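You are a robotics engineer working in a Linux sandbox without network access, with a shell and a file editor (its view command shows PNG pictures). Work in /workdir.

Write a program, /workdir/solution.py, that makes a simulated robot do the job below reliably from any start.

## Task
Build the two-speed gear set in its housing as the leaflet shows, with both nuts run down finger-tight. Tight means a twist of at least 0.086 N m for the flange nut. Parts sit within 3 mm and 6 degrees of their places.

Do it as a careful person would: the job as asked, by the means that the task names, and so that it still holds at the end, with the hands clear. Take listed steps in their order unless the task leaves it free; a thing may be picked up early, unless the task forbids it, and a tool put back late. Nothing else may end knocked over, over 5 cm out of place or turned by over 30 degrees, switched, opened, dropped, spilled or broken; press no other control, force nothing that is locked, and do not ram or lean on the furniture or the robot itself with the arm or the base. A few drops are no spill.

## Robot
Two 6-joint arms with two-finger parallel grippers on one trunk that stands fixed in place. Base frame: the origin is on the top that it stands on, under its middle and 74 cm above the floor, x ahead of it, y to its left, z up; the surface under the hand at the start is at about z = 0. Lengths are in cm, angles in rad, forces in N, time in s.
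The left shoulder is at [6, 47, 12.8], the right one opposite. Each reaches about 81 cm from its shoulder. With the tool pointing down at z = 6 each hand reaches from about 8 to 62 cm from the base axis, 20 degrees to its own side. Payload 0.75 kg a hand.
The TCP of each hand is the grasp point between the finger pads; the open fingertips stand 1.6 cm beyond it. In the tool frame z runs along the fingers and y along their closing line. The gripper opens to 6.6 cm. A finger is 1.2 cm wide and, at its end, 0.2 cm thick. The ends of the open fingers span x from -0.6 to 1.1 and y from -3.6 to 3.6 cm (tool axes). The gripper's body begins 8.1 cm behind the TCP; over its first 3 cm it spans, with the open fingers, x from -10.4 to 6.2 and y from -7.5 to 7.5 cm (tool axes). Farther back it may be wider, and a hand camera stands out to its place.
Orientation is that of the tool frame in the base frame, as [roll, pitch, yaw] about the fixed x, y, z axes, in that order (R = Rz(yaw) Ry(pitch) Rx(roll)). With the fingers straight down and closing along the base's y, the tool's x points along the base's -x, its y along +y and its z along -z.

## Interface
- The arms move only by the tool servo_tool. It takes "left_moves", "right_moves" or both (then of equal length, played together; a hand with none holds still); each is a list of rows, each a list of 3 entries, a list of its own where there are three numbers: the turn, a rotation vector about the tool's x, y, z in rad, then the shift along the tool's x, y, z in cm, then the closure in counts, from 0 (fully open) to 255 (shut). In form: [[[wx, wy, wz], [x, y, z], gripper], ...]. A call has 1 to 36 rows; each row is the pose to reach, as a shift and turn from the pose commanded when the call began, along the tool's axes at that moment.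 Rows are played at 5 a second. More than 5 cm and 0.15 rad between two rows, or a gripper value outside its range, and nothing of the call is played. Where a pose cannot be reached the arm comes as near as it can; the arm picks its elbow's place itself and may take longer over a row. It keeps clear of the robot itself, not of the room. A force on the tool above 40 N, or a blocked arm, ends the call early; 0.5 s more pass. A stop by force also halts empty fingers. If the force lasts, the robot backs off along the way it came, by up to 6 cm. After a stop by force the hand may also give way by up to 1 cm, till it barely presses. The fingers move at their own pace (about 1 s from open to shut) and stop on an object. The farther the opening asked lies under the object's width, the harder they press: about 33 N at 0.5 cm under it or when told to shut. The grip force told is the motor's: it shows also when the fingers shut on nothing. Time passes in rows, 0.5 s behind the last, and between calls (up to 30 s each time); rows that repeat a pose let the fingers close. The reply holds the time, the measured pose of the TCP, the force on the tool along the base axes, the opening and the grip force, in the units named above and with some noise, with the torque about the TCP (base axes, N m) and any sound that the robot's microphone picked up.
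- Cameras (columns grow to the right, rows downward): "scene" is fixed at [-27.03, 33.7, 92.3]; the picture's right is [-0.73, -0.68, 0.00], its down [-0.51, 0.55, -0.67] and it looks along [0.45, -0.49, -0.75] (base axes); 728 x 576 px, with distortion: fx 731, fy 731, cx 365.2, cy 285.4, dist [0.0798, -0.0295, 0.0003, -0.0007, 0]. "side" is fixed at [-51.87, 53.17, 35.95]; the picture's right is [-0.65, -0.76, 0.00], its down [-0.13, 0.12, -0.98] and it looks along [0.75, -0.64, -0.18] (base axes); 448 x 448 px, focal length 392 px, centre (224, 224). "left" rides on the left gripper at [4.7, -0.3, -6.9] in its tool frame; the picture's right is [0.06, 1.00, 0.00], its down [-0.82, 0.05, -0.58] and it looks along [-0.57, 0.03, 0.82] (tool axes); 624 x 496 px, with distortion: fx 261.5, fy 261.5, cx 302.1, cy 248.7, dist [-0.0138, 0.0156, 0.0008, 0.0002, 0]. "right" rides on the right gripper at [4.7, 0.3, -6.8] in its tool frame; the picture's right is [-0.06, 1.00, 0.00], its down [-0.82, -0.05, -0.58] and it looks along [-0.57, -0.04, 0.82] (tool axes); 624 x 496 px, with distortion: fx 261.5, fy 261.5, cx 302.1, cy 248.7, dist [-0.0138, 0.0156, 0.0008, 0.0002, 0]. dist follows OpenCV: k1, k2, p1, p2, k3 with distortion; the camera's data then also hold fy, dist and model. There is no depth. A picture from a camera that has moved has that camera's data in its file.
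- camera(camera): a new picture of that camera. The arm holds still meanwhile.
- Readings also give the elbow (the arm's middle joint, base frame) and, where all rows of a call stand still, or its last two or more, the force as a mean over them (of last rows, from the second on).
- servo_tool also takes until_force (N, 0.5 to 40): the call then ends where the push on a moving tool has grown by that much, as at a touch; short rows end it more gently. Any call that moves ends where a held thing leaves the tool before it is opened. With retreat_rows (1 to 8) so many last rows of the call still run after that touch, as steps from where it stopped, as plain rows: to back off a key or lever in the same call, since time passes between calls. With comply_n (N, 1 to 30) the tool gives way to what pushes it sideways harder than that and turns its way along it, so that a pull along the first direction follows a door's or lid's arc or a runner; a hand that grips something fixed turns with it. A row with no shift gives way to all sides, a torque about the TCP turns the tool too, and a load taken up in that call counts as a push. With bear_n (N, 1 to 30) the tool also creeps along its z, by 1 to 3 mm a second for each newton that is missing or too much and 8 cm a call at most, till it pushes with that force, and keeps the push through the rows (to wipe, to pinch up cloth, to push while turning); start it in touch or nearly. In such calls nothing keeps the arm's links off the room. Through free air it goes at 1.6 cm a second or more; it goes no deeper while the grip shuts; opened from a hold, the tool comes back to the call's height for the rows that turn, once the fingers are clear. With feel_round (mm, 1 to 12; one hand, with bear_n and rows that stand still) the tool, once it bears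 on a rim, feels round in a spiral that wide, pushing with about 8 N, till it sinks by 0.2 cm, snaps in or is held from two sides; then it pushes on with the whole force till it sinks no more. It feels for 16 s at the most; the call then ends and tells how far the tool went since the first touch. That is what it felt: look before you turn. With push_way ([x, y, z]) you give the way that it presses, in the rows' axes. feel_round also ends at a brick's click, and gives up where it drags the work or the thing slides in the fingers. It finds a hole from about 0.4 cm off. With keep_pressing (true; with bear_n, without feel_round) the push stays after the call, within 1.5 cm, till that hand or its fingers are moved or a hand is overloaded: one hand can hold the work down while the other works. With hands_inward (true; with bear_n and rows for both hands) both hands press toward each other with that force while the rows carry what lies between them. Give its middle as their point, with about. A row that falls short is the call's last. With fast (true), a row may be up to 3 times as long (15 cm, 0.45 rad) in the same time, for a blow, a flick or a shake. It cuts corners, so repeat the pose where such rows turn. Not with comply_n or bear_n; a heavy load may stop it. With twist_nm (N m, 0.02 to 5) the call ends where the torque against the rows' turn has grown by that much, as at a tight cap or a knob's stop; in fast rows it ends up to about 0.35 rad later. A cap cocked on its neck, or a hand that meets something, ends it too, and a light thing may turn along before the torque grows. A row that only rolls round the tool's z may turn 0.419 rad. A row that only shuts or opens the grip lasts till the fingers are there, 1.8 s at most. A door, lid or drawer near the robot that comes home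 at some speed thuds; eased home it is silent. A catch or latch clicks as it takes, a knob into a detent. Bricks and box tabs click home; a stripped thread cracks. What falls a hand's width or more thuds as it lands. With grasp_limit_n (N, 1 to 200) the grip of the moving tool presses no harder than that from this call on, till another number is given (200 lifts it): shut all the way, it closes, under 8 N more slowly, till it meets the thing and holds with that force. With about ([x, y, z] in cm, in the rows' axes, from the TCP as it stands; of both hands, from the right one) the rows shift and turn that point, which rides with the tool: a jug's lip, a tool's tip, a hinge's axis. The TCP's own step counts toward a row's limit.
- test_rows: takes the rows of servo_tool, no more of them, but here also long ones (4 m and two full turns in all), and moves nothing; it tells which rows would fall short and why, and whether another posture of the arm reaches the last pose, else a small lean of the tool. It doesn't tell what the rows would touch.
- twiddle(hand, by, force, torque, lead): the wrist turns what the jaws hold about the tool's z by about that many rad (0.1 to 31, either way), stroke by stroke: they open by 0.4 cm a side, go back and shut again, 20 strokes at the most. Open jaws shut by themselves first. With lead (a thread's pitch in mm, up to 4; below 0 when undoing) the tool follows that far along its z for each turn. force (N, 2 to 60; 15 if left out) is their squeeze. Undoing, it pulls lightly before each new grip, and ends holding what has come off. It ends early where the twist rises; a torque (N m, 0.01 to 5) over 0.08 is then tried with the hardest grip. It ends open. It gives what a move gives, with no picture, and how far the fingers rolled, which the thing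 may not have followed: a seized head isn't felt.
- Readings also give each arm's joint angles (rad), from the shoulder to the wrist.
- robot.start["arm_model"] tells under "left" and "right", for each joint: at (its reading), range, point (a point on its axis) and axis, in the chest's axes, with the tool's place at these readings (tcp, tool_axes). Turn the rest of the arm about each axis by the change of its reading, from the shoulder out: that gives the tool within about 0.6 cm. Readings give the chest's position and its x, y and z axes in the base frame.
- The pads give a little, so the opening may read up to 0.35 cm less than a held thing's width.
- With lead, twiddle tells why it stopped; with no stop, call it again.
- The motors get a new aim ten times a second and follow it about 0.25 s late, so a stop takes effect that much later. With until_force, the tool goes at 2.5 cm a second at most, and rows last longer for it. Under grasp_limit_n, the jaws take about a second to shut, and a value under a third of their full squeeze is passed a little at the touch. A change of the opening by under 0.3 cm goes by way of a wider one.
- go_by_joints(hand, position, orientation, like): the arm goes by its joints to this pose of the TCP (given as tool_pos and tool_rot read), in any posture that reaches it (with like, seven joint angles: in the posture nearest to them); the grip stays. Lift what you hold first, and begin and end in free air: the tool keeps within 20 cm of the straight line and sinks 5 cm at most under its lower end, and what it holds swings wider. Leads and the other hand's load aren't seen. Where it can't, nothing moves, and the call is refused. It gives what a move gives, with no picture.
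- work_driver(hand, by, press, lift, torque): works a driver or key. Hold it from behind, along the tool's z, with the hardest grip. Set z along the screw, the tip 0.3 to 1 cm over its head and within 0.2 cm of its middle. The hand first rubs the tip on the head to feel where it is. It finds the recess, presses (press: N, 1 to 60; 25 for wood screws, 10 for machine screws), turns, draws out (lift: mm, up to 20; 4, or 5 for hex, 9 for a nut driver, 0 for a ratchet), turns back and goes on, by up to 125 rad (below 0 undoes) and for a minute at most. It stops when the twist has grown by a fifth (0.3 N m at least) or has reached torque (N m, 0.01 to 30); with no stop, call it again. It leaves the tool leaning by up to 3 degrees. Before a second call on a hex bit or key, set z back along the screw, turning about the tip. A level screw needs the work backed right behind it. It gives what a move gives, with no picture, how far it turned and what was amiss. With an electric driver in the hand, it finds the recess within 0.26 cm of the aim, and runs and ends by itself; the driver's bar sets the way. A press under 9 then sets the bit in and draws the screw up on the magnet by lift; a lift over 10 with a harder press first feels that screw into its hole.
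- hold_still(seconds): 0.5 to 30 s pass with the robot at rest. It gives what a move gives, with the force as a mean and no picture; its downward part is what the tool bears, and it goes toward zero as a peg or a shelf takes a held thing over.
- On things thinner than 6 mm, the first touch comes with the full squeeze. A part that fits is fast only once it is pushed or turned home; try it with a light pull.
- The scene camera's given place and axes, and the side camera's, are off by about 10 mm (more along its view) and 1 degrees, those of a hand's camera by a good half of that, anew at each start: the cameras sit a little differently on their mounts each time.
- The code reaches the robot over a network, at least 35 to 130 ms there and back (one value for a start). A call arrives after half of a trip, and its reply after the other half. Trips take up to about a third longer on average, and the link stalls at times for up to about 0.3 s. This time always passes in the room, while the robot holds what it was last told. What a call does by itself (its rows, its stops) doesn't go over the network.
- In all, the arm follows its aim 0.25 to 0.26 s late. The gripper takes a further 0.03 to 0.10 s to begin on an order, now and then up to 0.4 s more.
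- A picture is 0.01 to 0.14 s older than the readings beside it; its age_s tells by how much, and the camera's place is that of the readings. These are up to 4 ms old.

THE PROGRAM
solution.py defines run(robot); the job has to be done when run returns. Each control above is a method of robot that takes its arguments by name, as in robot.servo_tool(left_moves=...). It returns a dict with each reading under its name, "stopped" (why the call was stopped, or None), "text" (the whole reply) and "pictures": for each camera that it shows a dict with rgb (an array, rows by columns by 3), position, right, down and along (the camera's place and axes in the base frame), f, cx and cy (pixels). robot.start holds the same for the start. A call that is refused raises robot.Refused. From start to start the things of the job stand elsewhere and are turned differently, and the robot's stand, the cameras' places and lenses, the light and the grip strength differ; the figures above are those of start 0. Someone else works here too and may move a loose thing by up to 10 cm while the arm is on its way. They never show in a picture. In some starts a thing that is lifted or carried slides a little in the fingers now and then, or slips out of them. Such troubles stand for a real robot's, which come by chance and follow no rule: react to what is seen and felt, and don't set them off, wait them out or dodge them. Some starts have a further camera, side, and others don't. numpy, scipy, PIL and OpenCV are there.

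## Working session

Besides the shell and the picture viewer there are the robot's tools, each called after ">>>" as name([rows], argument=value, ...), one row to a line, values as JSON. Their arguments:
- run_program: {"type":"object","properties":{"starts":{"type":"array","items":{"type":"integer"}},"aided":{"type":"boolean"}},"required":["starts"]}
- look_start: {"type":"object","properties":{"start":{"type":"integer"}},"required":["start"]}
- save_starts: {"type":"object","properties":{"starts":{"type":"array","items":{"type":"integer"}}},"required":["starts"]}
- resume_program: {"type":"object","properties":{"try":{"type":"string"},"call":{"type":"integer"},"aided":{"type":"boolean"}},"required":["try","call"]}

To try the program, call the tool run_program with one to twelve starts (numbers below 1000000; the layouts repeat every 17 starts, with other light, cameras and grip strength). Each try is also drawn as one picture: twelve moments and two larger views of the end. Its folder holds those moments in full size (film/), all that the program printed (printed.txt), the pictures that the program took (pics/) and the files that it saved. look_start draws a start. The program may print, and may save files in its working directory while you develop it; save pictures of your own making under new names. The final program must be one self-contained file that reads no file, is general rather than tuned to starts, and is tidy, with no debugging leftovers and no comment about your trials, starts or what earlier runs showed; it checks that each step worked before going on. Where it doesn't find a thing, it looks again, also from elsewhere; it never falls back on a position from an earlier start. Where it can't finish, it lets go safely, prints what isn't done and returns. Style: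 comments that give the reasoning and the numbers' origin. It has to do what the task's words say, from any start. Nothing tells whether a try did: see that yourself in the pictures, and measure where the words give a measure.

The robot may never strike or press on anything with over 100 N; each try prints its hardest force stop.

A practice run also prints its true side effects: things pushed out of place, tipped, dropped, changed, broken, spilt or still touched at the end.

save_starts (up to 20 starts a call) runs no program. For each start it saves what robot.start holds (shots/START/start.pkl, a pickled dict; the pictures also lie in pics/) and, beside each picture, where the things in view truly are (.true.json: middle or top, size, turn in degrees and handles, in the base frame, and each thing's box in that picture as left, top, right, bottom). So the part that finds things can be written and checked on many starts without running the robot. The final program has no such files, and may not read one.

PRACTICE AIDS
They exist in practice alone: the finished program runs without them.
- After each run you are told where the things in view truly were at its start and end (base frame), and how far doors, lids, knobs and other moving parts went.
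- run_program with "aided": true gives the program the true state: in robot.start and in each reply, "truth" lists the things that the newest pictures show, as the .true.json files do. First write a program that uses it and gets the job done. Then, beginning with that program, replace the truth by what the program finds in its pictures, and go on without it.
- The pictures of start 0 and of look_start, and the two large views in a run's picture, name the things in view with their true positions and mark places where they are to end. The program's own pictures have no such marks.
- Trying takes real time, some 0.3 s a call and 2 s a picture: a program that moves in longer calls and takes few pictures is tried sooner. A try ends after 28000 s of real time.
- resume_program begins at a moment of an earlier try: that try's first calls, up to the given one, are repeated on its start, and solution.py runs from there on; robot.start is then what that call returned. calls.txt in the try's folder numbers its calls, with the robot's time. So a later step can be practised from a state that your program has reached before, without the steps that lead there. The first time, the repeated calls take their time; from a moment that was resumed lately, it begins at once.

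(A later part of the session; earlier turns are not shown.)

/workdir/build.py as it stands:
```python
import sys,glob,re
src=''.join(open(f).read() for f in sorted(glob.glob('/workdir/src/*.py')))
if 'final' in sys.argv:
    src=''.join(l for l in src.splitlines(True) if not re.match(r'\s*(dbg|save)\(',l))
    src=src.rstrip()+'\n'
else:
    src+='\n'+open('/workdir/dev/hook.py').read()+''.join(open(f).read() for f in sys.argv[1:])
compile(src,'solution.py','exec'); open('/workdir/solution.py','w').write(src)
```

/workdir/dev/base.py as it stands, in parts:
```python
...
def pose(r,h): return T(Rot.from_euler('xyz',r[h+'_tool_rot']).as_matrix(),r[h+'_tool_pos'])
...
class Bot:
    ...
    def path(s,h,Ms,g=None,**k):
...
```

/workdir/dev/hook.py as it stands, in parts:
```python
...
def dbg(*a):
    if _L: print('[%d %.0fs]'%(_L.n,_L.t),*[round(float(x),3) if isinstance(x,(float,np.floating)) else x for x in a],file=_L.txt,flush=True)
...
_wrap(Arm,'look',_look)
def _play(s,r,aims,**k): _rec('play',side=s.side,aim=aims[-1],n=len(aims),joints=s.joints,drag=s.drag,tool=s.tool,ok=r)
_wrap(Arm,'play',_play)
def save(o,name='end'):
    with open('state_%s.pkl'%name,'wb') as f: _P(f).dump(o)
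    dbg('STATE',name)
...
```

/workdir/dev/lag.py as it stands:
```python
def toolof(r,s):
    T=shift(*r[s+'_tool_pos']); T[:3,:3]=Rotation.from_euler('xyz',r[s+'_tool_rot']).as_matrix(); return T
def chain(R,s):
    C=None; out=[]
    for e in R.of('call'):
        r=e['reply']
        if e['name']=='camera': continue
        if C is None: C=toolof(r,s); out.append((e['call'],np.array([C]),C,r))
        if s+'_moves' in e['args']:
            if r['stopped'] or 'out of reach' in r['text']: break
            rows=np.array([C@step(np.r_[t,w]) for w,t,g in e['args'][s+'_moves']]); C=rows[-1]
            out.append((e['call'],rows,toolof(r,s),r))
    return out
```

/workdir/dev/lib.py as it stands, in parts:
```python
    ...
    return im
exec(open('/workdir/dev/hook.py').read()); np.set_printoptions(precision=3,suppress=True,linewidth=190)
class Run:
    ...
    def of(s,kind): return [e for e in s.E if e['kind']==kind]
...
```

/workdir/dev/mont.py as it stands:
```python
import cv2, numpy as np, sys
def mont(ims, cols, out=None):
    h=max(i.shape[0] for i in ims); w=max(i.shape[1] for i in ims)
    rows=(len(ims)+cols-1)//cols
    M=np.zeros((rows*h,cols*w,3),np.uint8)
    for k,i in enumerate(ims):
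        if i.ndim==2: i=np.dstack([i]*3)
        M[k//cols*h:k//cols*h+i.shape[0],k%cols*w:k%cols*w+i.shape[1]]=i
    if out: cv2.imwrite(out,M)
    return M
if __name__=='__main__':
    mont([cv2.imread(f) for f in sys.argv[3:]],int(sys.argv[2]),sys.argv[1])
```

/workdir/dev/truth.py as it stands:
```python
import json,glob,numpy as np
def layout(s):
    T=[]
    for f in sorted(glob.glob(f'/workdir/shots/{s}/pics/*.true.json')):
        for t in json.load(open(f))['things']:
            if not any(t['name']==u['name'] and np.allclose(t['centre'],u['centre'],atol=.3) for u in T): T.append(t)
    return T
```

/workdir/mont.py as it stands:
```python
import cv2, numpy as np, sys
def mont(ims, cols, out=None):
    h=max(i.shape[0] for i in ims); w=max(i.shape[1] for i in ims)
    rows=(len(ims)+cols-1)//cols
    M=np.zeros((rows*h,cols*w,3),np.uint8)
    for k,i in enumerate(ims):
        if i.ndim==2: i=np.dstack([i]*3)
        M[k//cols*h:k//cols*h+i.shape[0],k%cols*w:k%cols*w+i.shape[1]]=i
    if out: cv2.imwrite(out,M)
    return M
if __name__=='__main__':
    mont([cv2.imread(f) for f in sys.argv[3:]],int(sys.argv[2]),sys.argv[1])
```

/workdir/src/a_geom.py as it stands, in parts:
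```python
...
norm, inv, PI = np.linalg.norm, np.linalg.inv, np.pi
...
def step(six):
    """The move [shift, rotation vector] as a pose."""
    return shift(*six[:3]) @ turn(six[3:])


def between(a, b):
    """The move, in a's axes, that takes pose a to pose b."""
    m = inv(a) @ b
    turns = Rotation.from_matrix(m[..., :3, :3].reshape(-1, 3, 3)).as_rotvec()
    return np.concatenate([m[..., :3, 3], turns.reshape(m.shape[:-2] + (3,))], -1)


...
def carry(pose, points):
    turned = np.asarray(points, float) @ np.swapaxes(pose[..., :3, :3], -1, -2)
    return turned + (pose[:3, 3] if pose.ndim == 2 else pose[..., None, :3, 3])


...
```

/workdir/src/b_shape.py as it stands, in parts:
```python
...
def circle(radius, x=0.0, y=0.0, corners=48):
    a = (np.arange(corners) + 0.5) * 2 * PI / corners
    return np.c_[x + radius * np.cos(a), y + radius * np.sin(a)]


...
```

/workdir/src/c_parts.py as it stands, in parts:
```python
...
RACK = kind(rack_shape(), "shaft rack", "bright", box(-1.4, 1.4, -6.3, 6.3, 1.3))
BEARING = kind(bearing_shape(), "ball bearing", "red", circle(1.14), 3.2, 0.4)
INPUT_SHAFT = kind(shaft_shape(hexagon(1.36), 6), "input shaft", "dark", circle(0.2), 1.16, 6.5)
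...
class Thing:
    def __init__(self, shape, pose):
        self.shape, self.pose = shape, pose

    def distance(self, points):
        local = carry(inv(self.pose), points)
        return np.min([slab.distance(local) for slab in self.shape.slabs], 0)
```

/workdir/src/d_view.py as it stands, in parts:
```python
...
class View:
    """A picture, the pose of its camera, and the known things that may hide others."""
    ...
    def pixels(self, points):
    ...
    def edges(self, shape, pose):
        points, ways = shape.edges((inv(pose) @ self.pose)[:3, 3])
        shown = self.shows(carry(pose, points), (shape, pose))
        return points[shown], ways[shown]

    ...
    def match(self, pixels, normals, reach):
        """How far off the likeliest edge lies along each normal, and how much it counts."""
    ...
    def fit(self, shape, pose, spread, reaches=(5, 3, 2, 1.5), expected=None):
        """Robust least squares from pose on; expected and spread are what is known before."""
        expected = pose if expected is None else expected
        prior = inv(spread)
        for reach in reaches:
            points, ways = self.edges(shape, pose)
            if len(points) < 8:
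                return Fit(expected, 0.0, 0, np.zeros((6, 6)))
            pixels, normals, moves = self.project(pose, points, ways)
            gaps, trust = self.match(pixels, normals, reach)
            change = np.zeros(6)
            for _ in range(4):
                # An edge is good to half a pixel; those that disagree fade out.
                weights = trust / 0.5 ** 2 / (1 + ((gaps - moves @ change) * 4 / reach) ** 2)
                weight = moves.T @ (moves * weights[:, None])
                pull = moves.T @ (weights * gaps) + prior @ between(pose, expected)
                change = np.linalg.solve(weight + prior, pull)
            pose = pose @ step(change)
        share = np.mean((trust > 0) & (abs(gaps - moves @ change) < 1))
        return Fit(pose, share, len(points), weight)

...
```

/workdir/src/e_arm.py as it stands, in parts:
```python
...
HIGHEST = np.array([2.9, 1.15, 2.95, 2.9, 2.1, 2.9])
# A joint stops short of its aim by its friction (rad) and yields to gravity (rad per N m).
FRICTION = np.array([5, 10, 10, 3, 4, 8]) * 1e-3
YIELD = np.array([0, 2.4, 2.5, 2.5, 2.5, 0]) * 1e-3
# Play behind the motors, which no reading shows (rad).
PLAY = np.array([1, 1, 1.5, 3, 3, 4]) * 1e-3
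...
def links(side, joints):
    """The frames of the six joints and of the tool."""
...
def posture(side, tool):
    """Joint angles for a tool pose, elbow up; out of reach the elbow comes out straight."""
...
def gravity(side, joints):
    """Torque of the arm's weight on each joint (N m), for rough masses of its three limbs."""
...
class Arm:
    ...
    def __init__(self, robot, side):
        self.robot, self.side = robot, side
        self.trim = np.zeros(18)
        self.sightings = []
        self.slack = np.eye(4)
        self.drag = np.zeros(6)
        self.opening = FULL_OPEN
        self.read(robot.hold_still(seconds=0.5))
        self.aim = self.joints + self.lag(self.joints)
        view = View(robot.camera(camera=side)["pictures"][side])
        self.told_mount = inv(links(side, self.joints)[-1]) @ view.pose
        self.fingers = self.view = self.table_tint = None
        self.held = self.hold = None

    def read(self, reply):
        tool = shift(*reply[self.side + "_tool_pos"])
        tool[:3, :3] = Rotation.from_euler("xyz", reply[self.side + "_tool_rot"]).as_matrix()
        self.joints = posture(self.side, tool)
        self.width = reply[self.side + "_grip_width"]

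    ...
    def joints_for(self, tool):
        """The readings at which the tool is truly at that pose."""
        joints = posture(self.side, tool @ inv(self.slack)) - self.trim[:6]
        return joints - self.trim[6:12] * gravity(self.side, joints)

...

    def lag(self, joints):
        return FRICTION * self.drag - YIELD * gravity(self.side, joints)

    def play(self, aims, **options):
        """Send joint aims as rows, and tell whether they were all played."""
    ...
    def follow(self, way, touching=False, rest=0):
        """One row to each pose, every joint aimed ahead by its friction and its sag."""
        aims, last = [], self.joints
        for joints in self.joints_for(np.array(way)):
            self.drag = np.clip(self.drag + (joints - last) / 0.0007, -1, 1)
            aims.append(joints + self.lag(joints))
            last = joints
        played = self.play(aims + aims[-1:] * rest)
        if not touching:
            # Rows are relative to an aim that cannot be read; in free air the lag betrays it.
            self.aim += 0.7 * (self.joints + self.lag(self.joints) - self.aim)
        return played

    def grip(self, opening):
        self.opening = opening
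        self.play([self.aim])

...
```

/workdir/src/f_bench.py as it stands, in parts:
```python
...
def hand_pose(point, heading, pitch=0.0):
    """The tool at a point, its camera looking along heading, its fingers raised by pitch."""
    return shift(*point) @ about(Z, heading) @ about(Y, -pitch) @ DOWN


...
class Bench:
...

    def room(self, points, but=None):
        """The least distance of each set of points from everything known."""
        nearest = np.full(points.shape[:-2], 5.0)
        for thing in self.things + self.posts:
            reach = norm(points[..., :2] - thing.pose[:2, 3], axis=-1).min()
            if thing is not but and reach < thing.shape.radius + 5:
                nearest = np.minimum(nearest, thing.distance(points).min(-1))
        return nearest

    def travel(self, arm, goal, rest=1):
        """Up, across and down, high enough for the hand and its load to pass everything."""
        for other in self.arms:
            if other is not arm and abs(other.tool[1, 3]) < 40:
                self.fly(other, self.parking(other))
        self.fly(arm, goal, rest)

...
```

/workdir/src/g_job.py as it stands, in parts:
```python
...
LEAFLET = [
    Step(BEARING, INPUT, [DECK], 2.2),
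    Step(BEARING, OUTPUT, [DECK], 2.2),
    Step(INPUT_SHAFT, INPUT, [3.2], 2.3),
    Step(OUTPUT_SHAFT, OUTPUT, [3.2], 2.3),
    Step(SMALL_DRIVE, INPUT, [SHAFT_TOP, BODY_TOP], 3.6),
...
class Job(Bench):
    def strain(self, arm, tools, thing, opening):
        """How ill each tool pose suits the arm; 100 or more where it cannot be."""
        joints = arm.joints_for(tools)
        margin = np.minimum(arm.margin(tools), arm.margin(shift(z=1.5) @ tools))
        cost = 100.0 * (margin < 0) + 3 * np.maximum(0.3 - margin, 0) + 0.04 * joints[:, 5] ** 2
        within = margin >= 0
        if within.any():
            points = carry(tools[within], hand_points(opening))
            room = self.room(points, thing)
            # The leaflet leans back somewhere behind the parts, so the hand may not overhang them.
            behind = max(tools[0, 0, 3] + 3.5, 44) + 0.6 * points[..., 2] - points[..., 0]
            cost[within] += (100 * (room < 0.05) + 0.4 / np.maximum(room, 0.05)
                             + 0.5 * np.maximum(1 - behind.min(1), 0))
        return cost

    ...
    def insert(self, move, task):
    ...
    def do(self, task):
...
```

```bash
cd /workdir && python - <<'E'
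import re
def sub(f,a,b):
    s=open(f).read(); assert s.count(a)==1,(f,a,s.count(a)); open(f,'w').write(s.replace(a,b))
f='src/e_arm.py'
sub(f,'''# A joint stops short of its aim by its friction (rad) and yields to gravity (rad per N m).
FRICTION = np.array([5, 10, 10, 3, 4, 8]) * 1e-3
YIELD = np.array([0, 2.4, 2.5, 2.5, 2.5, 0]) * 1e-3
''','''# Measured between aims and readings: a joint stops short by its friction (rad), the more so
# under load, and yields to that load (both in rad per N m).
FRICTION = np.array([4.8, 3.4, 4.6, 1.7, 1.6, 5.2]) * 1e-3
BINDING = np.array([0, 1.12, 0.77, 1, 1, 0]) * 1e-3
YIELD = np.array([0, 2.35, 2.5, 4.5, 2.4, 0]) * 1e-3
''')
sub(f,'''        self.drag = np.zeros(6)
''','')
sub(f,'''        self.aim = self.joints + self.lag(self.joints)
        view =''','''        self.lose_aim()
        view =''')
sub(f,'''    def lag(self, joints):
        return FRICTION * self.drag - YIELD * gravity(self.side, joints)
''','''    def aim_for(self, joints, drag=0.0):
        """The aim that brings the joints there; drag is the way each is turning, from -1 to 1."""
        load = gravity(self.side, joints)
        return joints + (FRICTION + BINDING * abs(load)) * drag - YIELD * load

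    def lose_aim(self):
        """Rows are relative to an aim that cannot be read, so it has to be guessed."""
        self.aim, self.aim_gain = self.aim_for(self.joints), 1.0
''')
sub(f,'''                self.aim = self.joints + self.lag(self.joints)
                return False''','''                self.lose_aim()
                return False''')
sub(f,'''        aims, last = [], self.joints
        for joints in self.joints_for(np.array(way)):
            self.drag = np.clip(self.drag + (joints - last) / 0.0007, -1, 1)
            aims.append(joints + self.lag(joints))
            last = joints
        played = self.play(aims + aims[-1:] * rest)
        if not touching:
            # Rows are relative to an aim that cannot be read; in free air the lag betrays it.
            self.aim += 0.7 * (self.joints + self.lag(self.joints) - self.aim)
        return played
''','''        aims, last, drag = [], self.joints, 0.0
        for joints in self.joints_for(np.array(way)):
            drag = np.clip(drag + (joints - last) / 0.0007, -1, 1)
            aims.append(self.aim_for(joints, drag))
            last = joints
        played = self.play(aims + aims[-1:] * rest)
        if played and not touching:
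            # In free air, what is left of the way shows the error of the guessed aim.
            self.aim += self.aim_gain * (self.joints - last)
            self.aim_gain = max(0.6 * self.aim_gain, 0.35)
        return played
''')
sub(f,"self.play([self.aim])","self.play([self.aim_for(self.joints)])")
sub('dev/hook.py',"drag=s.drag,","")
f='src/c_parts.py'
sub(f,'''    def distance(self, points):
        local = carry(inv(self.pose), points)
        return np.min([slab.distance(local) for slab in self.shape.slabs], 0)
''','')
sub(f,'''        self.shape, self.pose = shape, pose

''','''        self.shape, self.pose = shape, pose
''')
sub(f,'circle(1.14), 3.2, 0.4)','circle(1.14), 3.2, 0.35)')
f='src/f_bench.py'
sub(f,'''    def room(self, points, but=None):
        """The least distance of each set of points from everything known."""''','''    def room(self, points, but=None, floor=0.0):
        """The least distance of each set of points from all that rises above floor."""''')
sub(f,'''                nearest = np.minimum(nearest, thing.distance(points).min(-1))
''','''                local = carry(inv(thing.pose), points)
                for slab in thing.shape.slabs:
                    if thing.pose[2, 3] + slab.high[2] > floor:
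                        nearest = np.minimum(nearest, slab.distance(local).min(-1))
''')
f='src/g_job.py'
sub(f,"room = self.room(points, thing)","room = self.room(points, thing, points[..., 2].min() + 0.3)")
f='src/d_view.py'
sub(f,'''            gaps, trust = self.match(pixels, normals, reach)
''','''            moves[:, 5] *= shape.fold > 0
            gaps, trust = self.match(pixels, normals, reach)
''')
E
cat > dev/sub.py <<'E'
def sub(f,a,b):
    f={'a':'src/a_geom.py','b':'src/b_shape.py','c':'src/c_parts.py','d':'src/d_view.py','e':'src/e_arm.py','f':'src/f_bench.py','g':'src/g_job.py'}.get(f,f)
    s=open(f).read(); assert s.count(a)==1,(f,a,s.count(a)); open(f,'w').write(s.replace(a,b))
E
cat > x.py <<'E'
def dev_run(robot):
    job=load('011_start15',0)
    for arm in job.arms:
        arm.aim_gain=.6; arm.view=View(robot.camera(camera=arm.side)['pictures'][arm.side])
    for k, task in enumerate(LEAFLET[:4]):
        save(job, k)
        job.do(task)
    save(job, 4)
E
python build.py x.py
```

```text
(no output)
```

>>> resume_program(try="011_start15", call=56, aided=true)

```text
start 15: the program ran to its end; ended at 231 s after 99 calls; force stops 0; side effects: gs output is still touched; picture: runs/012_start15/film.png
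truly, at the start (base frame, cm): ball bearing middle [26.3, 17.7, 0.5], turned -66.0 degrees; ball bearing middle [25.7, 41.5, 0.5], turned 41.0 degrees; ball bearing middle [49.3, 14.7, 0.5], turned -120.0 degrees; ball bearing middle [21.4, 31.6, 0.5], turned -40.0 degrees; input shaft middle [41.0, 27.5, 5.0], turned -25.0 degrees; output shaft middle [41.0, 22.5, 5.0], turned -12.0 degrees; small drive gear middle [28.7, 31.0, 0.7], turned 87.0 degrees; large driven gear middle [12.4, -18.8, 0.7], turned 32.0 degrees; large drive gear middle [21.6, -20.2, 0.7], turned 57.0 degrees; small driven gear middle [6.3, 14.3, 0.7], turned 126.0 degrees; spacer sleeve middle [15.1, -5.5, 1.0], turned -38.0 degrees; grooved shift collar middle [47.9, -4.2, 1.0], turned -163.0 degrees; shift fork middle [24.0, -30.2, 1.2], turned -77.0 degrees; shift rail middle [41.0, 17.5, 3.8], turned 92.0 degrees; bearing plate middle [41.8, -19.4, 0.5], turned 10.0 degrees; flange nut middle [50.4, 21.8, 0.5], turned 91.0 degrees
truly, at the end (base frame, cm): ball bearing middle [26.3, 17.7, 0.5], turned -66.0 degrees; ball bearing middle [31.0, 2.1, 2.4], turned 158.0 degrees; ball bearing middle [49.3, 14.7, 0.5], turned -120.0 degrees; ball bearing middle [31.0, -2.1, 2.4], turned -132.0 degrees; input shaft middle [31.0, 2.1, 6.1], turned -7.0 degrees; output shaft middle [30.9, -2.1, 6.9], turned -72.0 degrees; small drive gear middle [28.7, 31.0, 0.7], turned 87.0 degrees; large driven gear middle [12.4, -18.8, 0.7], turned 32.0 degrees; large drive gear middle [21.6, -20.2, 0.7], turned 57.0 degrees; small driven gear middle [6.3, 14.3, 0.7], turned 126.0 degrees; spacer sleeve middle [15.1, -5.5, 1.0], turned -38.0 degrees; grooved shift collar middle [47.9, -4.2, 1.0],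 turned -163.0 degrees; shift fork middle [24.0, -30.2, 1.2], turned -77.0 degrees; shift rail middle [41.0, 17.5, 3.8], turned 92.0 degrees; bearing plate middle [41.8, -19.4, 0.5], turned 10.0 degrees; flange nut middle [50.4, 21.8, 0.5], turned 91.0 degrees
Traceback (most recent call last):
  File "solution.py", line 1433, in run
    try: (globals().get('dev_run') or _run)(_L)
         ~~~~~~~~~~~~~~~~~~~~~~~~~~~~~~~~~~^^^^
  File "solution.py", line 1444, in dev_run
    job.do(task)
    ~~~~~~^^^^^^
  File "solution.py", line 1360, in do
    self.insert(move, task)
    ~~~~~~~~~~~^^^^^^^^^^^^
  File "solution.py", line 1337, in insert
    raise Trouble(f"the {shape.name} does not go in")
<run_path>.Trouble: the output shaft does not go in
calls 99 sim 230.8 real 173 cpu 8
```

```bash
cd /workdir && ./lg 012_start15 | head -95
```

```text
[2 0s] STATE 0
[2 0s] STEP ball bearing left 0.53 pitch 0.0 place 90.23
[2 0s] fly left [27.56 41.2 6.75] room 4.2 z 17.014 2
[4 112s] examine [(0.89, 150, array([-0.08, -0.18, 0.03, 0. , -0. , -0.07]))]
[6 115s] examine [(0.86, 150, array([0.04, -0.08, 0.04, 0. , 0. , -0.]))]
[6 115s] grasp off [-1.3 -0.47 -0.1 -4.41 1.67 -2.15]
[7 116s] grasp off [-1.92 -0.19 -0.79 -1.9 -3.48 -1.68]
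[8 117s] grasp off [-1.03 -0.41 -0.49 -1.9 -3.49 -1.68]
[9 118s] gripped 3.06 [0.77 -0.87 0.48 -0.1 -3.97 1.68]
[9 118s] fly left [31.57 2.26 5.8] room 3.278 z 16.001 2
[11 124s] sight 0.8 195 [-0.4 -0.31 -0.3 -0.69 -1.07 -2.24]
[11 124s] held 0.908 131 [0.01 0.22 0.53 8.66 8.89 -0.] 3.06
[12 126s] bring 2.85 [-0.67 -1.36 0.59 3.53 1.59 2.24] 3.06
[13 127s] bring 2.85 [-0.78 -1.17 -0.11 -1.37 3.44 2.19] 3.06
[14 128s] bring 2.85 [-0.4 -0.51 0.09 1.34 1.78 2.22] 3.06
[15 128s] sight 0.774 168 [-0.23 -0.3 -0.35 0.06 -1.16 -1.17]
[15 128s] held 0.908 131 [-0.05 0.03 0.06 1.33 0.66 -0.] 3.06
[15 128s] lined [0.28 -0.89 0.07 -0.02 2.75 1.53]
[16 130s] bring 2.85 [-0.96 -0.26 0.2 1.66 3.66 1.52] 3.06
[17 131s] bring 2.85 [2.07 -0.3 -2.14 1.36 -6.7 -0.37] 3.06
[18 132s] bring 2.85 [1.74 0.2 -1.73 0.75 -3.96 1.59] 3.06
[19 132s] sight 0.745 165 [-0.43 -0.54 -0.1 -0.87 -0.91 -3.04]
[19 132s] held 0.916 131 [-0.02 0.01 0.03 0.1 0.7 -0.] 3.06
[19 132s] lined [2.72 -0.6 -1.87 0.53 -3.4 2.7]
[20 134s] bring 2.85 [0.48 0.49 0.26 -0.45 -0.98 -0.57] 3.06
[21 135s] bring 2.85 [-0.12 0.48 0.26 -0.62 0.29 -0.59] 3.06
[22 135s] sight 0.798 168 [-0.27 -0.37 -0.2 0.6 -1.22 -0.92]
[22 135s] held 0.924 131 [-0.04 0.02 0.05 0.95 1.3 -0.] 3.06
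[22 135s] lined [0.48 0.18 0.8 -2.92 2.12 -2.22]
[23 137s] bring 1.9 [-0.33 0.54 5.31 2.36 5.77 -0.73] 3.06
[24 137s] sight 0.815 151 [-0.38 -0.66 -0.31 0.66 -0.92 -0.55]
[24 137s] held 0.899 119 [0.19 -0.05 -0.22 -1.4 -6.16 -0.] 3.06
[27 140s] sight 0.891 221 [-0.74 -0.07 0.05 -2.48 -1.39 -3.68]
[27 140s] seated 0.92 137 [0.31 -0.34 -1.63 9.5 25.14 -0.01]
[27 140s] TRUTH ['ball bearing [31.0, 2.1] z[1.9, 2.9] tilt0 yaw158.0']
[27 140s] STATE 1
[27 140s] STEP ball bearing left 0.44 pitch 0.0 place -104.77
[27 140s] fly left [23.35 31.36 6.73] room 3.27 z 15.7 2
[29 145s] examine [(0.85, 150, array([-0.12, -0.11, 0.05, 0. , -0. , -0.3]))]
[31 148s] examine [(0.87, 150, array([-0.02, -0.13, 0.1 , 0. , 0. , -0.]))]
[31 148s] grasp off [-0.98 -0.86 -1.01 2.51 1.07 1.98]
[32 149s] grasp off [-0.64 -1.1 -0.86 2.78 -3.75 -2.3]
[33 150s] gripped 3.06 [0.04 -1.37 0.85 -4.28 -1.86 2.3]
[33 150s] fly left [31.55 -2.1 5.76] room 3.239 z 15.965 2
[35 155s] sight 0.811 190 [1.47 1.08 0.06 -0.7 2.04 -3.37]
[35 155s] held 0.938 128 [-0.45 0.5 0.18 4.66 8.12 -0.] 3.06
[36 157s] bring 2.85 [-0.9 0.84 -1.01 5.4 3.27 2.51] 3.06
[37 158s] bring 2.85 [1.59 0.42 1.68 -1.33 -7.78 0.44] 3.06
[38 159s] bring 2.85 [-2.16 0.54 -1.63 -0.49 6.94 0.49] 3.06
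[39 159s] sight 0.84 162 [1.11 0.94 -0.04 -0.78 2.12 -3.23]
[39 159s] held 0.898 128 [-0.01 0.01 0. 1.84 -1.52 0.] 3.06
[39 159s] lined [-2.65 -0.46 -1.54 1.7 7.76 1.19]
[40 161s] bring 2.85 [-0.02 1.35 0.88 0.36 3.93 0.79] 3.06
[41 162s] bring 2.85 [0.36 1.31 1.19 0.96 -4.64 0.77] 3.06
[42 163s] bring 2.85 [0.23 -0.11 -0.73 -1.88 4.12 0.78] 3.06
[43 163s] sight 0.807 171 [1.2 0.85 -0.03 -0.94 2.22 -2.28]
[43 163s] held 0.891 128 [-0.01 0.02 0.01 1. 0.04 -0.] 3.06
[43 163s] lined [-0.44 -1.06 -0.5 0.35 5.52 0.54]
[44 165s] bring 2.85 [-0.12 -0.41 -0.72 -0.42 -3.04 -0.2] 3.06
[45 165s] sight 0.782 170 [1.34 0.81 -0.1 -0.55 2.6 -2.7]
[45 165s] held 0.899 129 [-0.01 0.01 0.01 1.52 -0.18 0.] 3.06
[45 165s] lined [-0.66 -1.39 -0.4 1.66 -1.38 -0.12]
[46 166s] bring 2.85 [-0.37 -0.34 -0.44 0.96 -2.68 -1.78] 3.06
[47 166s] sight 0.775 169 [1.33 0.8 -0.01 -0.61 2.83 -3.37]
[47 166s] held 0.891 129 [0. 0.01 0.01 0.18 0.15 0.] 3.06
[47 166s] lined [-0.72 -1.32 -0.25 0.56 -1.07 -0.04]
[48 168s] bring 1.9 [0.75 -0.09 4.98 1.23 -8.18 0.9] 3.06
[49 168s] sight 0.83 153 [1.22 1.01 -0.23 -1. 2.35 -3.28]
[49 168s] held 0.906 117 [0.16 -0.08 -0.21 -3.39 -4.98 -0.01] 3.06
[52 172s] sight 0.863 241 [0.67 0.79 0.26 0.3 0.83 -0.54]
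[52 172s] seated 0.919 136 [0.61 0.07 -1.46 7.21 33.79 0.02]
[52 172s] TRUTH ['ball bearing [31.0, -2.1] z[1.9, 2.9] tilt0 yaw-132.0']
[52 172s] STATE 2
[52 172s] STEP input shaft left 0.318 pitch 0.0 place -74.77
[52 172s] fly left [41.49 26.3 13.91] room 3.254 z 15.7 2
[54 176s] examine [(0.73, 92, array([0. , -0.03, -0. , -0. , 0.01, -0.]))]
[56 179s] examine [(0.77, 88, array([-0.02, -0. , -0. , 0. , 0. , -0.]))]
[56 179s] grasp off [0.48 1.38 0.59 4.03 -0.35 3.53]
[57 180s] grasp off [0.23 0.23 -0.14 -2.58 -0.95 4.63]
[58 181s] gripped 1.08 [0.45 0.15 0.14 -0.95 -2.58 -4.63]
[59 183s] fly left [31.64 1.95 12.59] room 3.279 z 22.185 2
[61 187s] sight 0.866 238 [0.51 0.73 0.29 1.62 0.61 -0.02]
[61 187s] held 0.754 57 [0.47 0.27 0.03 0.92 -14.27 -37.86] 1.06
[62 189s] bring 3.45 [-1.06 -1.09 1.4 -6.27 0.94 0.31] 1.06
[63 191s] bring 3.45 [-0.34 -0.77 1.4 -6.26 0.92 0.31] 1.06
[64 192s] bring 3.45 [0.17 2.01 0. 9.74 -0.73 0.33] 1.06
[65 192s] sight 0.856 243 [0.45 0.43 -0. 1.76 0.48 0.42]
[65 192s] held 0.684 57 [-0.1 -0.08 0.01 -0.9 1.88 -0.43] 1.06
[65 192s] lined [-0.3 1.98 0.17 8.87 0.78 -0.58]
[66 193s] bring 3.45 [0.2 1.23 0.57 5.73 -0.26 -0.59] 1.06
[67 195s] bring 3.45 [0.06 -1.63 0.76 -5.29 1.49 -0.6] 1.06
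[68 196s] bring 3.45 [0.15 -1.1 0.86 -3.22 -2.41 1.39] 1.06
[69 196s] sight 0.866 224 [0.56 0.69 0.04 1.24 0.45 0.11]
[69 196s] held 0.719 57 [-0. -0.25 0.03 -2.33 0.28 -1.85] 1.06
[69 196s] lined [-0.46 -1.33 0.75 -4.03 -2.4 -0.87]
```

```bash
cd /workdir && ./lg 012_start15 | tail -n +96 | grep -v sight | head -70; cat > dev/show.py <<'E'
# show.py run k crop id id ... : the last fits of each picture
import sys; sys.path.insert(0,'/workdir/dev')
exec(open('/workdir/dev/lib.py').read())
R=Run(sys.argv[1]); k=float(sys.argv[2]); crop=eval(sys.argv[3]); ims=[]
for a in sys.argv[4:]:
    raw=a.endswith('r'); a=a.rstrip('r')
    n=[p for p in R.pics if p.startswith(a+'_')][0]
    F=[e for e in R.of('fit') if e['view']==n]; best={}
    for e in F:
        key=(e['shape'],tuple(np.round(e['fit'][0][:2,3]/3)))
        if key not in best or e['fit'][1]>best[key]['fit'][1]: best[key]=e
    im=cv2.imread(f'{R.dir}/im/{n}.png'); im=cv2.LUT(im,(255*(np.arange(256)/255)**float(os.environ.get('G',1))).astype('u1')); im=cv2.resize(im,None,fx=k,fy=k,interpolation=cv2.INTER_CUBIC)
    for e,col in zip([] if raw else best.values(),itertools.cycle([(0,255,0),(255,0,255),(0,255,255),(0,0,255)])):
        v=R.view(dict(e,covers=e['covers'] if e['shape']=='HOUSING' else e['covers'][:6])); M=e['fit'][0]
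        if not e['shape']: continue
        P,W=v.edges(globals()[e['shape']],M)
        for p in v.pixels(carry(M,P)): cv2.circle(im,tuple(np.rint(((p+.5)*k-.5)*16).astype(int)),14,col,-1,cv2.LINE_AA,4)
    if crop:
        x0,y0,x1,y1=(int(c*k) for c in crop); im=im[y0:y1,x0:x1].copy()
    cv2.putText(im,n,(3,14),0,.45,(0,0,0),3); cv2.putText(im,n,(3,14),0,.45,(255,255,255),1); ims.append(im)
mont(ims,min(len(ims),int(os.environ.get('C',2))),'/workdir/v/a.png')
E
G=0.7 python dev/show.py 012_start15 2 120,40,490,370 22 27 54 69
```

```text
[70 197s] bring 3.45 [0.04 0.6 -0.25 1.34 1.48 -0.12] 1.06
[71 197s] held 0.772 57 [0.01 0.19 -0.01 2.33 -0.81 -1.82] 1.06
[71 197s] lined [-0.68 0.57 -0.25 3.54 0.47 -2.27]
[72 199s] bring 3.45 [-0.11 0.76 0.13 -0.61 -0.97 -2.83] 1.06
[73 200s] bring 3.45 [0. 1.01 -1.18 3.32 1.16 1.19] 1.06
[74 201s] bring 3.45 [0.58 -0. 1.12 1.45 -3.88 -0.84] 1.06
[75 201s] held 0.793 58 [-0.05 0.17 -0. 2.17 -0.04 -1.17] 1.06
[75 201s] lined [-0.25 0.38 1.18 4.67 -3.7 -1.64]
[76 203s] bring 2.7 [0.1 -0.78 -0.77 2.35 -0.81 -0.24] 1.06
[77 205s] bring 2.0 [0.25 -0.58 2.53 -0.64 -0.9 -0.24] 1.06
[78 205s] held 0.793 58 [-0.09 0.55 0.09 7.25 1.06 -4.69] 1.06
[81 208s] seated 0.8 90 [-0.37 -0.33 -0.35 -4.45 1.36 -39.75]
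[81 208s] TRUTH ['ball bearing [31.0, 2.1] z[1.9, 2.9] tilt0 yaw158.0', 'input shaft [31.0, 2.1] z[2.0, 10.2] tilt0 yaw-7.0']
[81 208s] STATE 3
[81 208s] STEP output shaft left 0.683 pitch 0.0 place -89.77
[81 208s] fly left [42.52 21.99 13.72] room 1.844 z 14.668 2
[83 211s] examine [(0.86, 92, array([-0.01, 0.04, 0.01, 0. , 0.01, 0.]))]
[85 213s] examine [(0.8, 91, array([-0.02, -0. , 0.01, -0. , 0. , -0.]))]
[85 213s] grasp off [1.36 0.41 1.62 -2.08 3.77 0.39]
[86 215s] grasp off [0.73 0.04 1.53 -1.69 1.65 -0.15]
[87 216s] grasp off [0.52 0.05 0.22 -2.66 0.63 -0.15]
[88 217s] gripped 1.06 [-0.36 0.52 -0.22 2.62 -0.79 0.15]
[89 219s] fly left [31.6 -2.23 12.62] room 1.415 z 20.219 2
[91 223s] held 0.783 60 [1.71 -0.32 0.22 -4.9 -23.06 0.] 1.06
[92 225s] bring 3.45 [-1.34 0.19 -2.6 -0.31 1.4 0.85] 1.06
[93 226s] bring 3.45 [-0.23 0.87 -1.81 3.45 3.78 0.8] 1.06
[94 227s] bring 3.45 [-0.78 0.27 1. 0.35 -1.35 0.79] 1.06
[95 227s] held 0.814 59 [-0.27 0.17 -0. 2.65 3.17 -0.] 1.06
[95 227s] lined [-1.49 -0.21 0.84 3.14 3.12 0.78]
[96 229s] bring 3.45 [0.21 0.03 0.73 1.49 0.13 0.44] 1.06
[97 229s] held 0.78 59 [0.26 -0.22 0.02 -3.25 -3.42 -0.] 1.06
[97 229s] lined [-0.01 -0.8 0.83 -0.66 -1.25 1.11]
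[98 231s] bring 2.7 [0.62 0.36 3.54 -1.06 -2.36 0.75] 1.06
[99 231s] held 0.797 59 [-0.36 0.14 0.08 1.22 3.44 0.] 1.06
[99 231s] Traceback (most recent call last):
 File "solution.py", line 1433, in run
 try: (globals().get('dev_run') or _run)(_L)
 ~~~~~~~~~~~~~~~~~~~~~~~~~~~~~~~~~~^^^^
 File "solution.py", line 1444, in dev_run
 job.do(task)
 ~~~~~~^^^^^^
 File "solution.py", line 1360, in do
 self.insert(move, task)
 ~~~~~~~~~~~^^^^^^^^^^^^
 File "solution.py", line 1337, in insert
 raise Trouble(f"the {shape.name} does not go in")
<run_path>.Trouble: the output shaft does not go in
```

View /workdir/v/a.png

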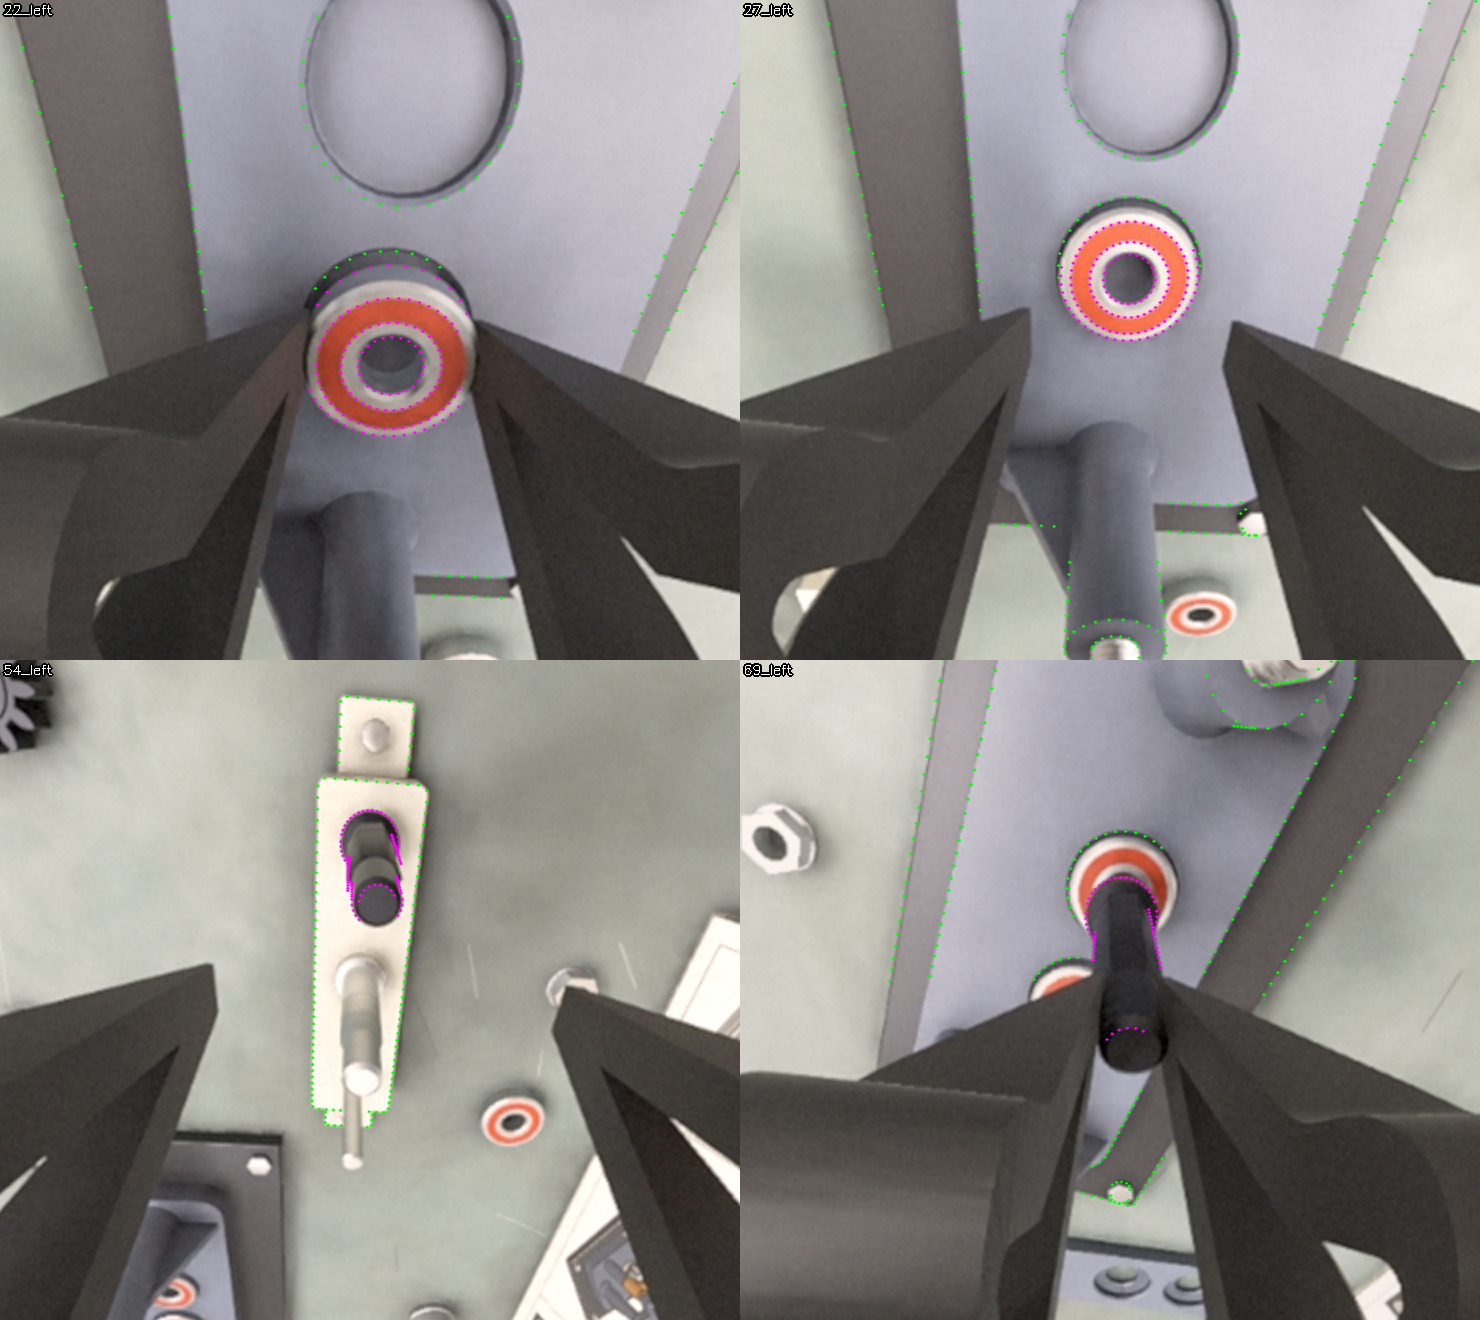

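```bash
cd /workdir && cat >> dev/lag.py <<'E'
def resid(s,D,p):
    C0=D[0][2]; O=C0@step(p[:6])@inv(C0); o=[]
    for (_,_,T0,_),(_,rows,T,_) in zip(D,D[1:]):
        q0=q=posture(s,T0); A=posture(s,O@rows); g=gravity(s,A); A=A+p[12:18]*g
        for a,f in zip(A,abs(p[6:12]+p[18:24]*abs(g))): q=np.clip(q,a-f,a+f)
        P=links(s,q)[-1]; d=between(P,T); m=posture(s,T); o.append(np.r_[P[:3,:3]@d[:3]*10,P[:3,:3]@d[3:]*1e3,(m-q)*1e3,(a-m)*1e3,(m-q0)*1e3,f*1e3])
    return np.array(o)
def fitlag(s,D):
    p0=np.r_[np.zeros(6),FRICTION,YIELD,BINDING]; sg=np.r_[[.5]*3,[.02]*3,[.0005]*6,[.0001]*6,[.0001]*6]
    f=least_squares(lambda p:np.r_[(resid(s,D,p)[:,:6]/[.7,.7,.7,2.5,2.5,2.5]).ravel(),(p-p0)/sg],p0,x_scale=sg,loss='soft_l1')
    return f.x,resid(s,D,f.x)
E
cat > t.py <<'E'
import sys; sys.path.insert(0,'dev')
exec(open('dev/lib.py').read()); exec(open('dev/lag.py').read())
R=Run('012'); s='left'; D=chain(R,s)
p,r=fitlag(s,D); print(p[6:12]*1e3)
F=lambda x:' '.join('%5.1f'%max(min(v,99),-99) for v in x)
for d,x in zip(D[1:],r):
    if 11<d[0]<23 or 35<d[0]<48 or 61<d[0]<76: print(d[0],len(d[1]),'%.1f'%d[3]['time_s'],'|res',F(x[:6]),'|lag',F(x[12:18]),'|dq',F(x[18:24]))
print(x[24:])
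E
python t.py
```

```text
[4.742 3.569 5.345 2.024 1.416 5.089]
12 5 125.7 |res   0.6  -0.4   1.4  -2.3   1.8   0.8 |lag  -6.5  13.4  13.3   4.8  -5.1   3.3 |dq  -0.6  13.0   9.1   3.8 -16.1   5.3
13 3 126.9 |res   1.0  -0.6   1.0  -2.8  -2.8   1.3 |lag  -5.5  -9.4  11.6   1.0  -0.9  -4.2 |dq  -2.5  -0.3   2.9   5.1  -4.4  -3.9
14 3 128.1 |res   0.3   0.0   0.2  -1.4   1.3   2.6 |lag  -6.0  -3.9   4.0  -0.2   1.6   5.9 |dq  -0.1  -0.3  -0.2  -2.9   2.1   0.7
16 3 129.6 |res   0.9  -0.2   0.2  -2.2  -1.0   2.3 |lag  -6.2  13.3  -2.2   2.2   3.2  -0.4 |dq  -0.7   0.6  -0.8   0.5  -1.3  -0.8
17 3 130.8 |res  -0.1   1.0  -1.0   1.3   3.4   0.7 |lag  -6.5  -7.6   4.7   4.5   2.3  -2.5 |dq  -0.1  -0.3   8.7   0.2   2.0   1.8
18 3 132.2 |res  -0.3   0.7  -0.8  -0.6   2.2   2.7 |lag  -5.7  -0.4 -14.0   4.3   4.9  -4.0 |dq  -1.2  -1.4   1.1   0.7  -2.4  -3.4
20 3 133.7 |res  -0.3  -0.0   0.6  -1.3   0.3   1.2 |lag  -4.6  15.3 -10.0   3.1   2.0   6.2 |dq  -2.1   0.3  -8.3   2.3   5.5   1.4
21 3 135.0 |res  -0.2  -0.3   0.6  -1.2  -0.9   0.6 |lag   5.4  14.5  -8.3   0.1  -1.4   6.5 |dq  -0.0   1.2  -2.2   0.2  -0.3  -0.1
36 4 156.9 |res  -0.4   0.2  -0.7   2.8  -4.3   0.9 |lag   7.0  12.8   5.3  -7.3   0.9   9.1 |dq  -0.4  -0.6  33.4  -4.8 -37.9   2.2
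37 3 158.1 |res   0.9  -1.9   1.8  -9.4  -2.9   0.9 |lag   4.3   7.5  -4.0  -0.3   5.7   5.2 |dq   1.8  -0.7  -7.9  -9.1  -0.9   5.3
38 3 159.3 |res  -0.2   1.4  -2.0   5.3   0.7  -0.2 |lag  -4.8  13.9   1.9   0.2   3.4  -5.1 |dq   0.1   0.0  11.1   4.0   3.1  -0.6
40 3 161.0 |res   1.1  -0.3   0.3   3.1  -0.3   0.4 |lag   3.8   8.7   2.8  -3.8  -7.0   4.9 |dq   1.1   7.1 -21.4  -1.4  12.9   1.3
41 3 162.2 |res   1.3   0.2  -0.2  -1.0  -1.5   0.5 |lag  -6.7 -15.0   9.5  -3.0  -0.0  -6.4 |dq   0.3  -7.5  12.9  -1.3 -13.9   0.6
42 3 163.4 |res   0.3  -0.3  -1.3   4.3   3.2   1.0 |lag  -5.4   6.4   4.0  -0.1  -6.3  -4.9 |dq  -2.1   9.1 -10.5  -0.9  10.6  -2.0
44 3 164.9 |res  -0.1   0.1  -1.9   0.0   0.5   0.1 |lag   4.6 -15.6   4.7  -1.6   3.7   5.0 |dq   0.1  -8.9  16.5  -1.3 -14.7   0.4
46 3 166.5 |res   0.1  -0.2  -0.8  -3.1  -2.3  -1.4 |lag   5.0  16.4 -15.3  -2.7   9.8   3.9 |dq   0.1  -0.6   0.4   0.0   0.2   2.1
62 5 189.4 |res  -0.9  -0.6   0.1  -6.0   0.1   1.3 |lag   5.7  17.8 -15.9   1.0   6.4  -3.2 |dq   8.6  11.1  -3.4 -17.1 -16.1 -36.0
63 3 190.6 |res  -0.5  -0.3   0.6  -8.1  -0.9   1.6 |lag   4.6  19.9 -17.8   5.4  11.6   6.1 |dq   1.5  -0.6   1.0   0.0  -0.4   1.5
64 3 191.9 |res  -0.7   1.0  -0.3   5.6   1.4   0.5 |lag  -1.9  13.7 -10.1   0.5  -2.9   0.0 |dq  -0.8   7.9  -8.9   5.7  16.0  -1.5
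66 3 193.3 |res  -0.6   1.1  -0.3   6.3   2.2  -0.1 |lag   2.9 -13.7   6.8  -2.6  -7.3   1.8 |dq  -0.4  -0.9   0.5   1.2  -3.0  -0.4
67 3 194.6 |res  -0.2  -0.3  -0.2  -2.2   2.6  -0.2 |lag  -1.0 -13.6   8.0   1.3  -0.3  -3.2 |dq   0.8  -0.7   0.5  -4.5 -10.0   1.3
68 3 195.8 |res  -0.2  -0.3   0.0  -0.6  -1.1   2.4 |lag  -3.8 -12.9   8.1   1.4   2.9  -1.8 |dq  -1.9  -1.0   1.3   4.3   0.6  -4.2
70 3 197.3 |res  -0.1   0.0   0.2  -1.3   1.7   1.5 |lag   4.1  14.3   4.7   0.1   1.8   5.8 |dq   1.3   1.7   0.8  -2.2   5.2   1.4
72 3 198.8 |res  -0.7   1.3  -0.5   1.7  -0.2  -1.6 |lag   5.0  -8.5  -1.4  -0.8   2.4  -6.4 |dq  -0.2  -7.2  10.7   1.0  -7.9   0.8
73 3 200.0 |res  -0.3   1.1  -0.8   1.5   2.0   1.9 |lag   1.2  16.1 -15.8  -0.6   3.6  -4.2 |dq   0.9   4.8  -3.9  -1.1   3.4  -3.1
74 3 201.3 |res  -0.1   0.8  -0.0   5.6  -1.9  -1.4 |lag  -3.6  -7.5  -8.4  -2.5  -2.6   5.1 |dq  -1.8   0.3  -8.3   4.4   4.9  -0.2
[ 4.742 14.415  8.801  2.056  1.483  5.089]
```

```bash
cd /workdir && sed -n '1,3p;54,60p' runs/012_start15/calls.txt | cut -c1-150; cat > x.py <<'E'
def dev_run(robot):
    job=load('011_start15',0); arm=job.arms[0]; arm.aim_gain=.6
    job.travel(arm,hand_pose((31,2,14),1.57))
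    F=lambda x:' '.join('%5.1f'%v for v in x)
    base=arm.aim_for(arm.joints); q0=arm.joints.copy(); e=np.eye(6)
    def go(tag,*aims,**k):
        arm.play([base+a*1e-3 for a in aims],**k); dbg(tag,'aim',F(aims[-1]),'| q',F((arm.joints-q0)*1e3))
    z=np.zeros(6)
    for i in range(6): go('A',z)
    for i in range(6): go('B',z,z,z)
    for i in list(range(1,9))+list(range(7,-1,-1)): go('C',e[4]*1.5*i)
    for i in range(10): go('D',e[1]*8*(-1)**i)
    for i in range(8): go('E',-e[1]*50,z,z)
    for i in range(8):
        arm.play([base-e[1]*.05]); go('F',z,z)
E
python build.py x.py
```

```text
1 1.1 s hold_still
2 1.2 s camera
3 2.4 s hold_still
54 107.0 s camera
55 109.4 s servo_tool
56 109.5 s camera
57 109.6 s camera
58 109.8 s camera
59 112.5 s servo_tool
60 112.7 s camera
```

>>> resume_program(try="011_start15", call=56)

```text
start 15: the program ran to its end; ended at 170 s after 63 calls; force stops 0; side effects: none; picture: runs/013_start15/film.png
truly, at the start (base frame, cm): ball bearing middle [26.3, 17.7, 0.5], turned -66.0 degrees; ball bearing middle [25.7, 41.5, 0.5], turned 41.0 degrees; ball bearing middle [49.3, 14.7, 0.5], turned -120.0 degrees; ball bearing middle [21.4, 31.6, 0.5], turned -40.0 degrees; input shaft middle [41.0, 27.5, 5.0], turned -25.0 degrees; output shaft middle [41.0, 22.5, 5.0], turned -12.0 degrees; small drive gear middle [28.7, 31.0, 0.7], turned 87.0 degrees; large driven gear middle [12.4, -18.8, 0.7], turned 32.0 degrees; large drive gear middle [21.6, -20.2, 0.7], turned 57.0 degrees; small driven gear middle [6.3, 14.3, 0.7], turned 126.0 degrees; spacer sleeve middle [15.1, -5.5, 1.0], turned -38.0 degrees; grooved shift collar middle [47.9, -4.2, 1.0], turned -163.0 degrees; shift fork middle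 [24.0, -30.2, 1.2], turned -77.0 degrees; shift rail middle [41.0, 17.5, 3.8], turned 92.0 degrees; bearing plate middle [41.8, -19.4, 0.5], turned 10.0 degrees; flange nut middle [50.4, 21.8, 0.5], turned 91.0 degrees
truly, at the end (base frame, cm): ball bearing middle [26.3, 17.7, 0.5], turned -66.0 degrees; ball bearing middle [25.7, 41.5, 0.5], turned 41.0 degrees; ball bearing middle [49.3, 14.7, 0.5], turned -120.0 degrees; ball bearing middle [21.4, 31.6, 0.5], turned -40.0 degrees; input shaft middle [41.0, 27.5, 5.0], turned -25.0 degrees; output shaft middle [41.0, 22.5, 5.0], turned -12.0 degrees; small drive gear middle [28.7, 31.0, 0.7], turned 87.0 degrees; large driven gear middle [12.4, -18.8, 0.7], turned 32.0 degrees; large drive gear middle [21.6, -20.2, 0.7], turned 57.0 degrees; small driven gear middle [6.3, 14.3, 0.7], turned 126.0 degrees; spacer sleeve middle [15.1, -5.5, 1.0], turned -38.0 degrees; grooved shift collar middle [47.9, -4.2, 1.0], turned -163.0 degrees; shift fork middle [24.0, -30.2, 1.2], turned -77.0 degrees; shift rail middle [41.0, 17.5, 3.8], turned 92.0 degrees; bearing plate middle [41.8, -19.4, 0.5], turned 10.0 degrees; flange nut middle [50.4, 21.8, 0.5], turned 91.0 degrees
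calls 63 sim 170.3 real 55 cpu 1
```

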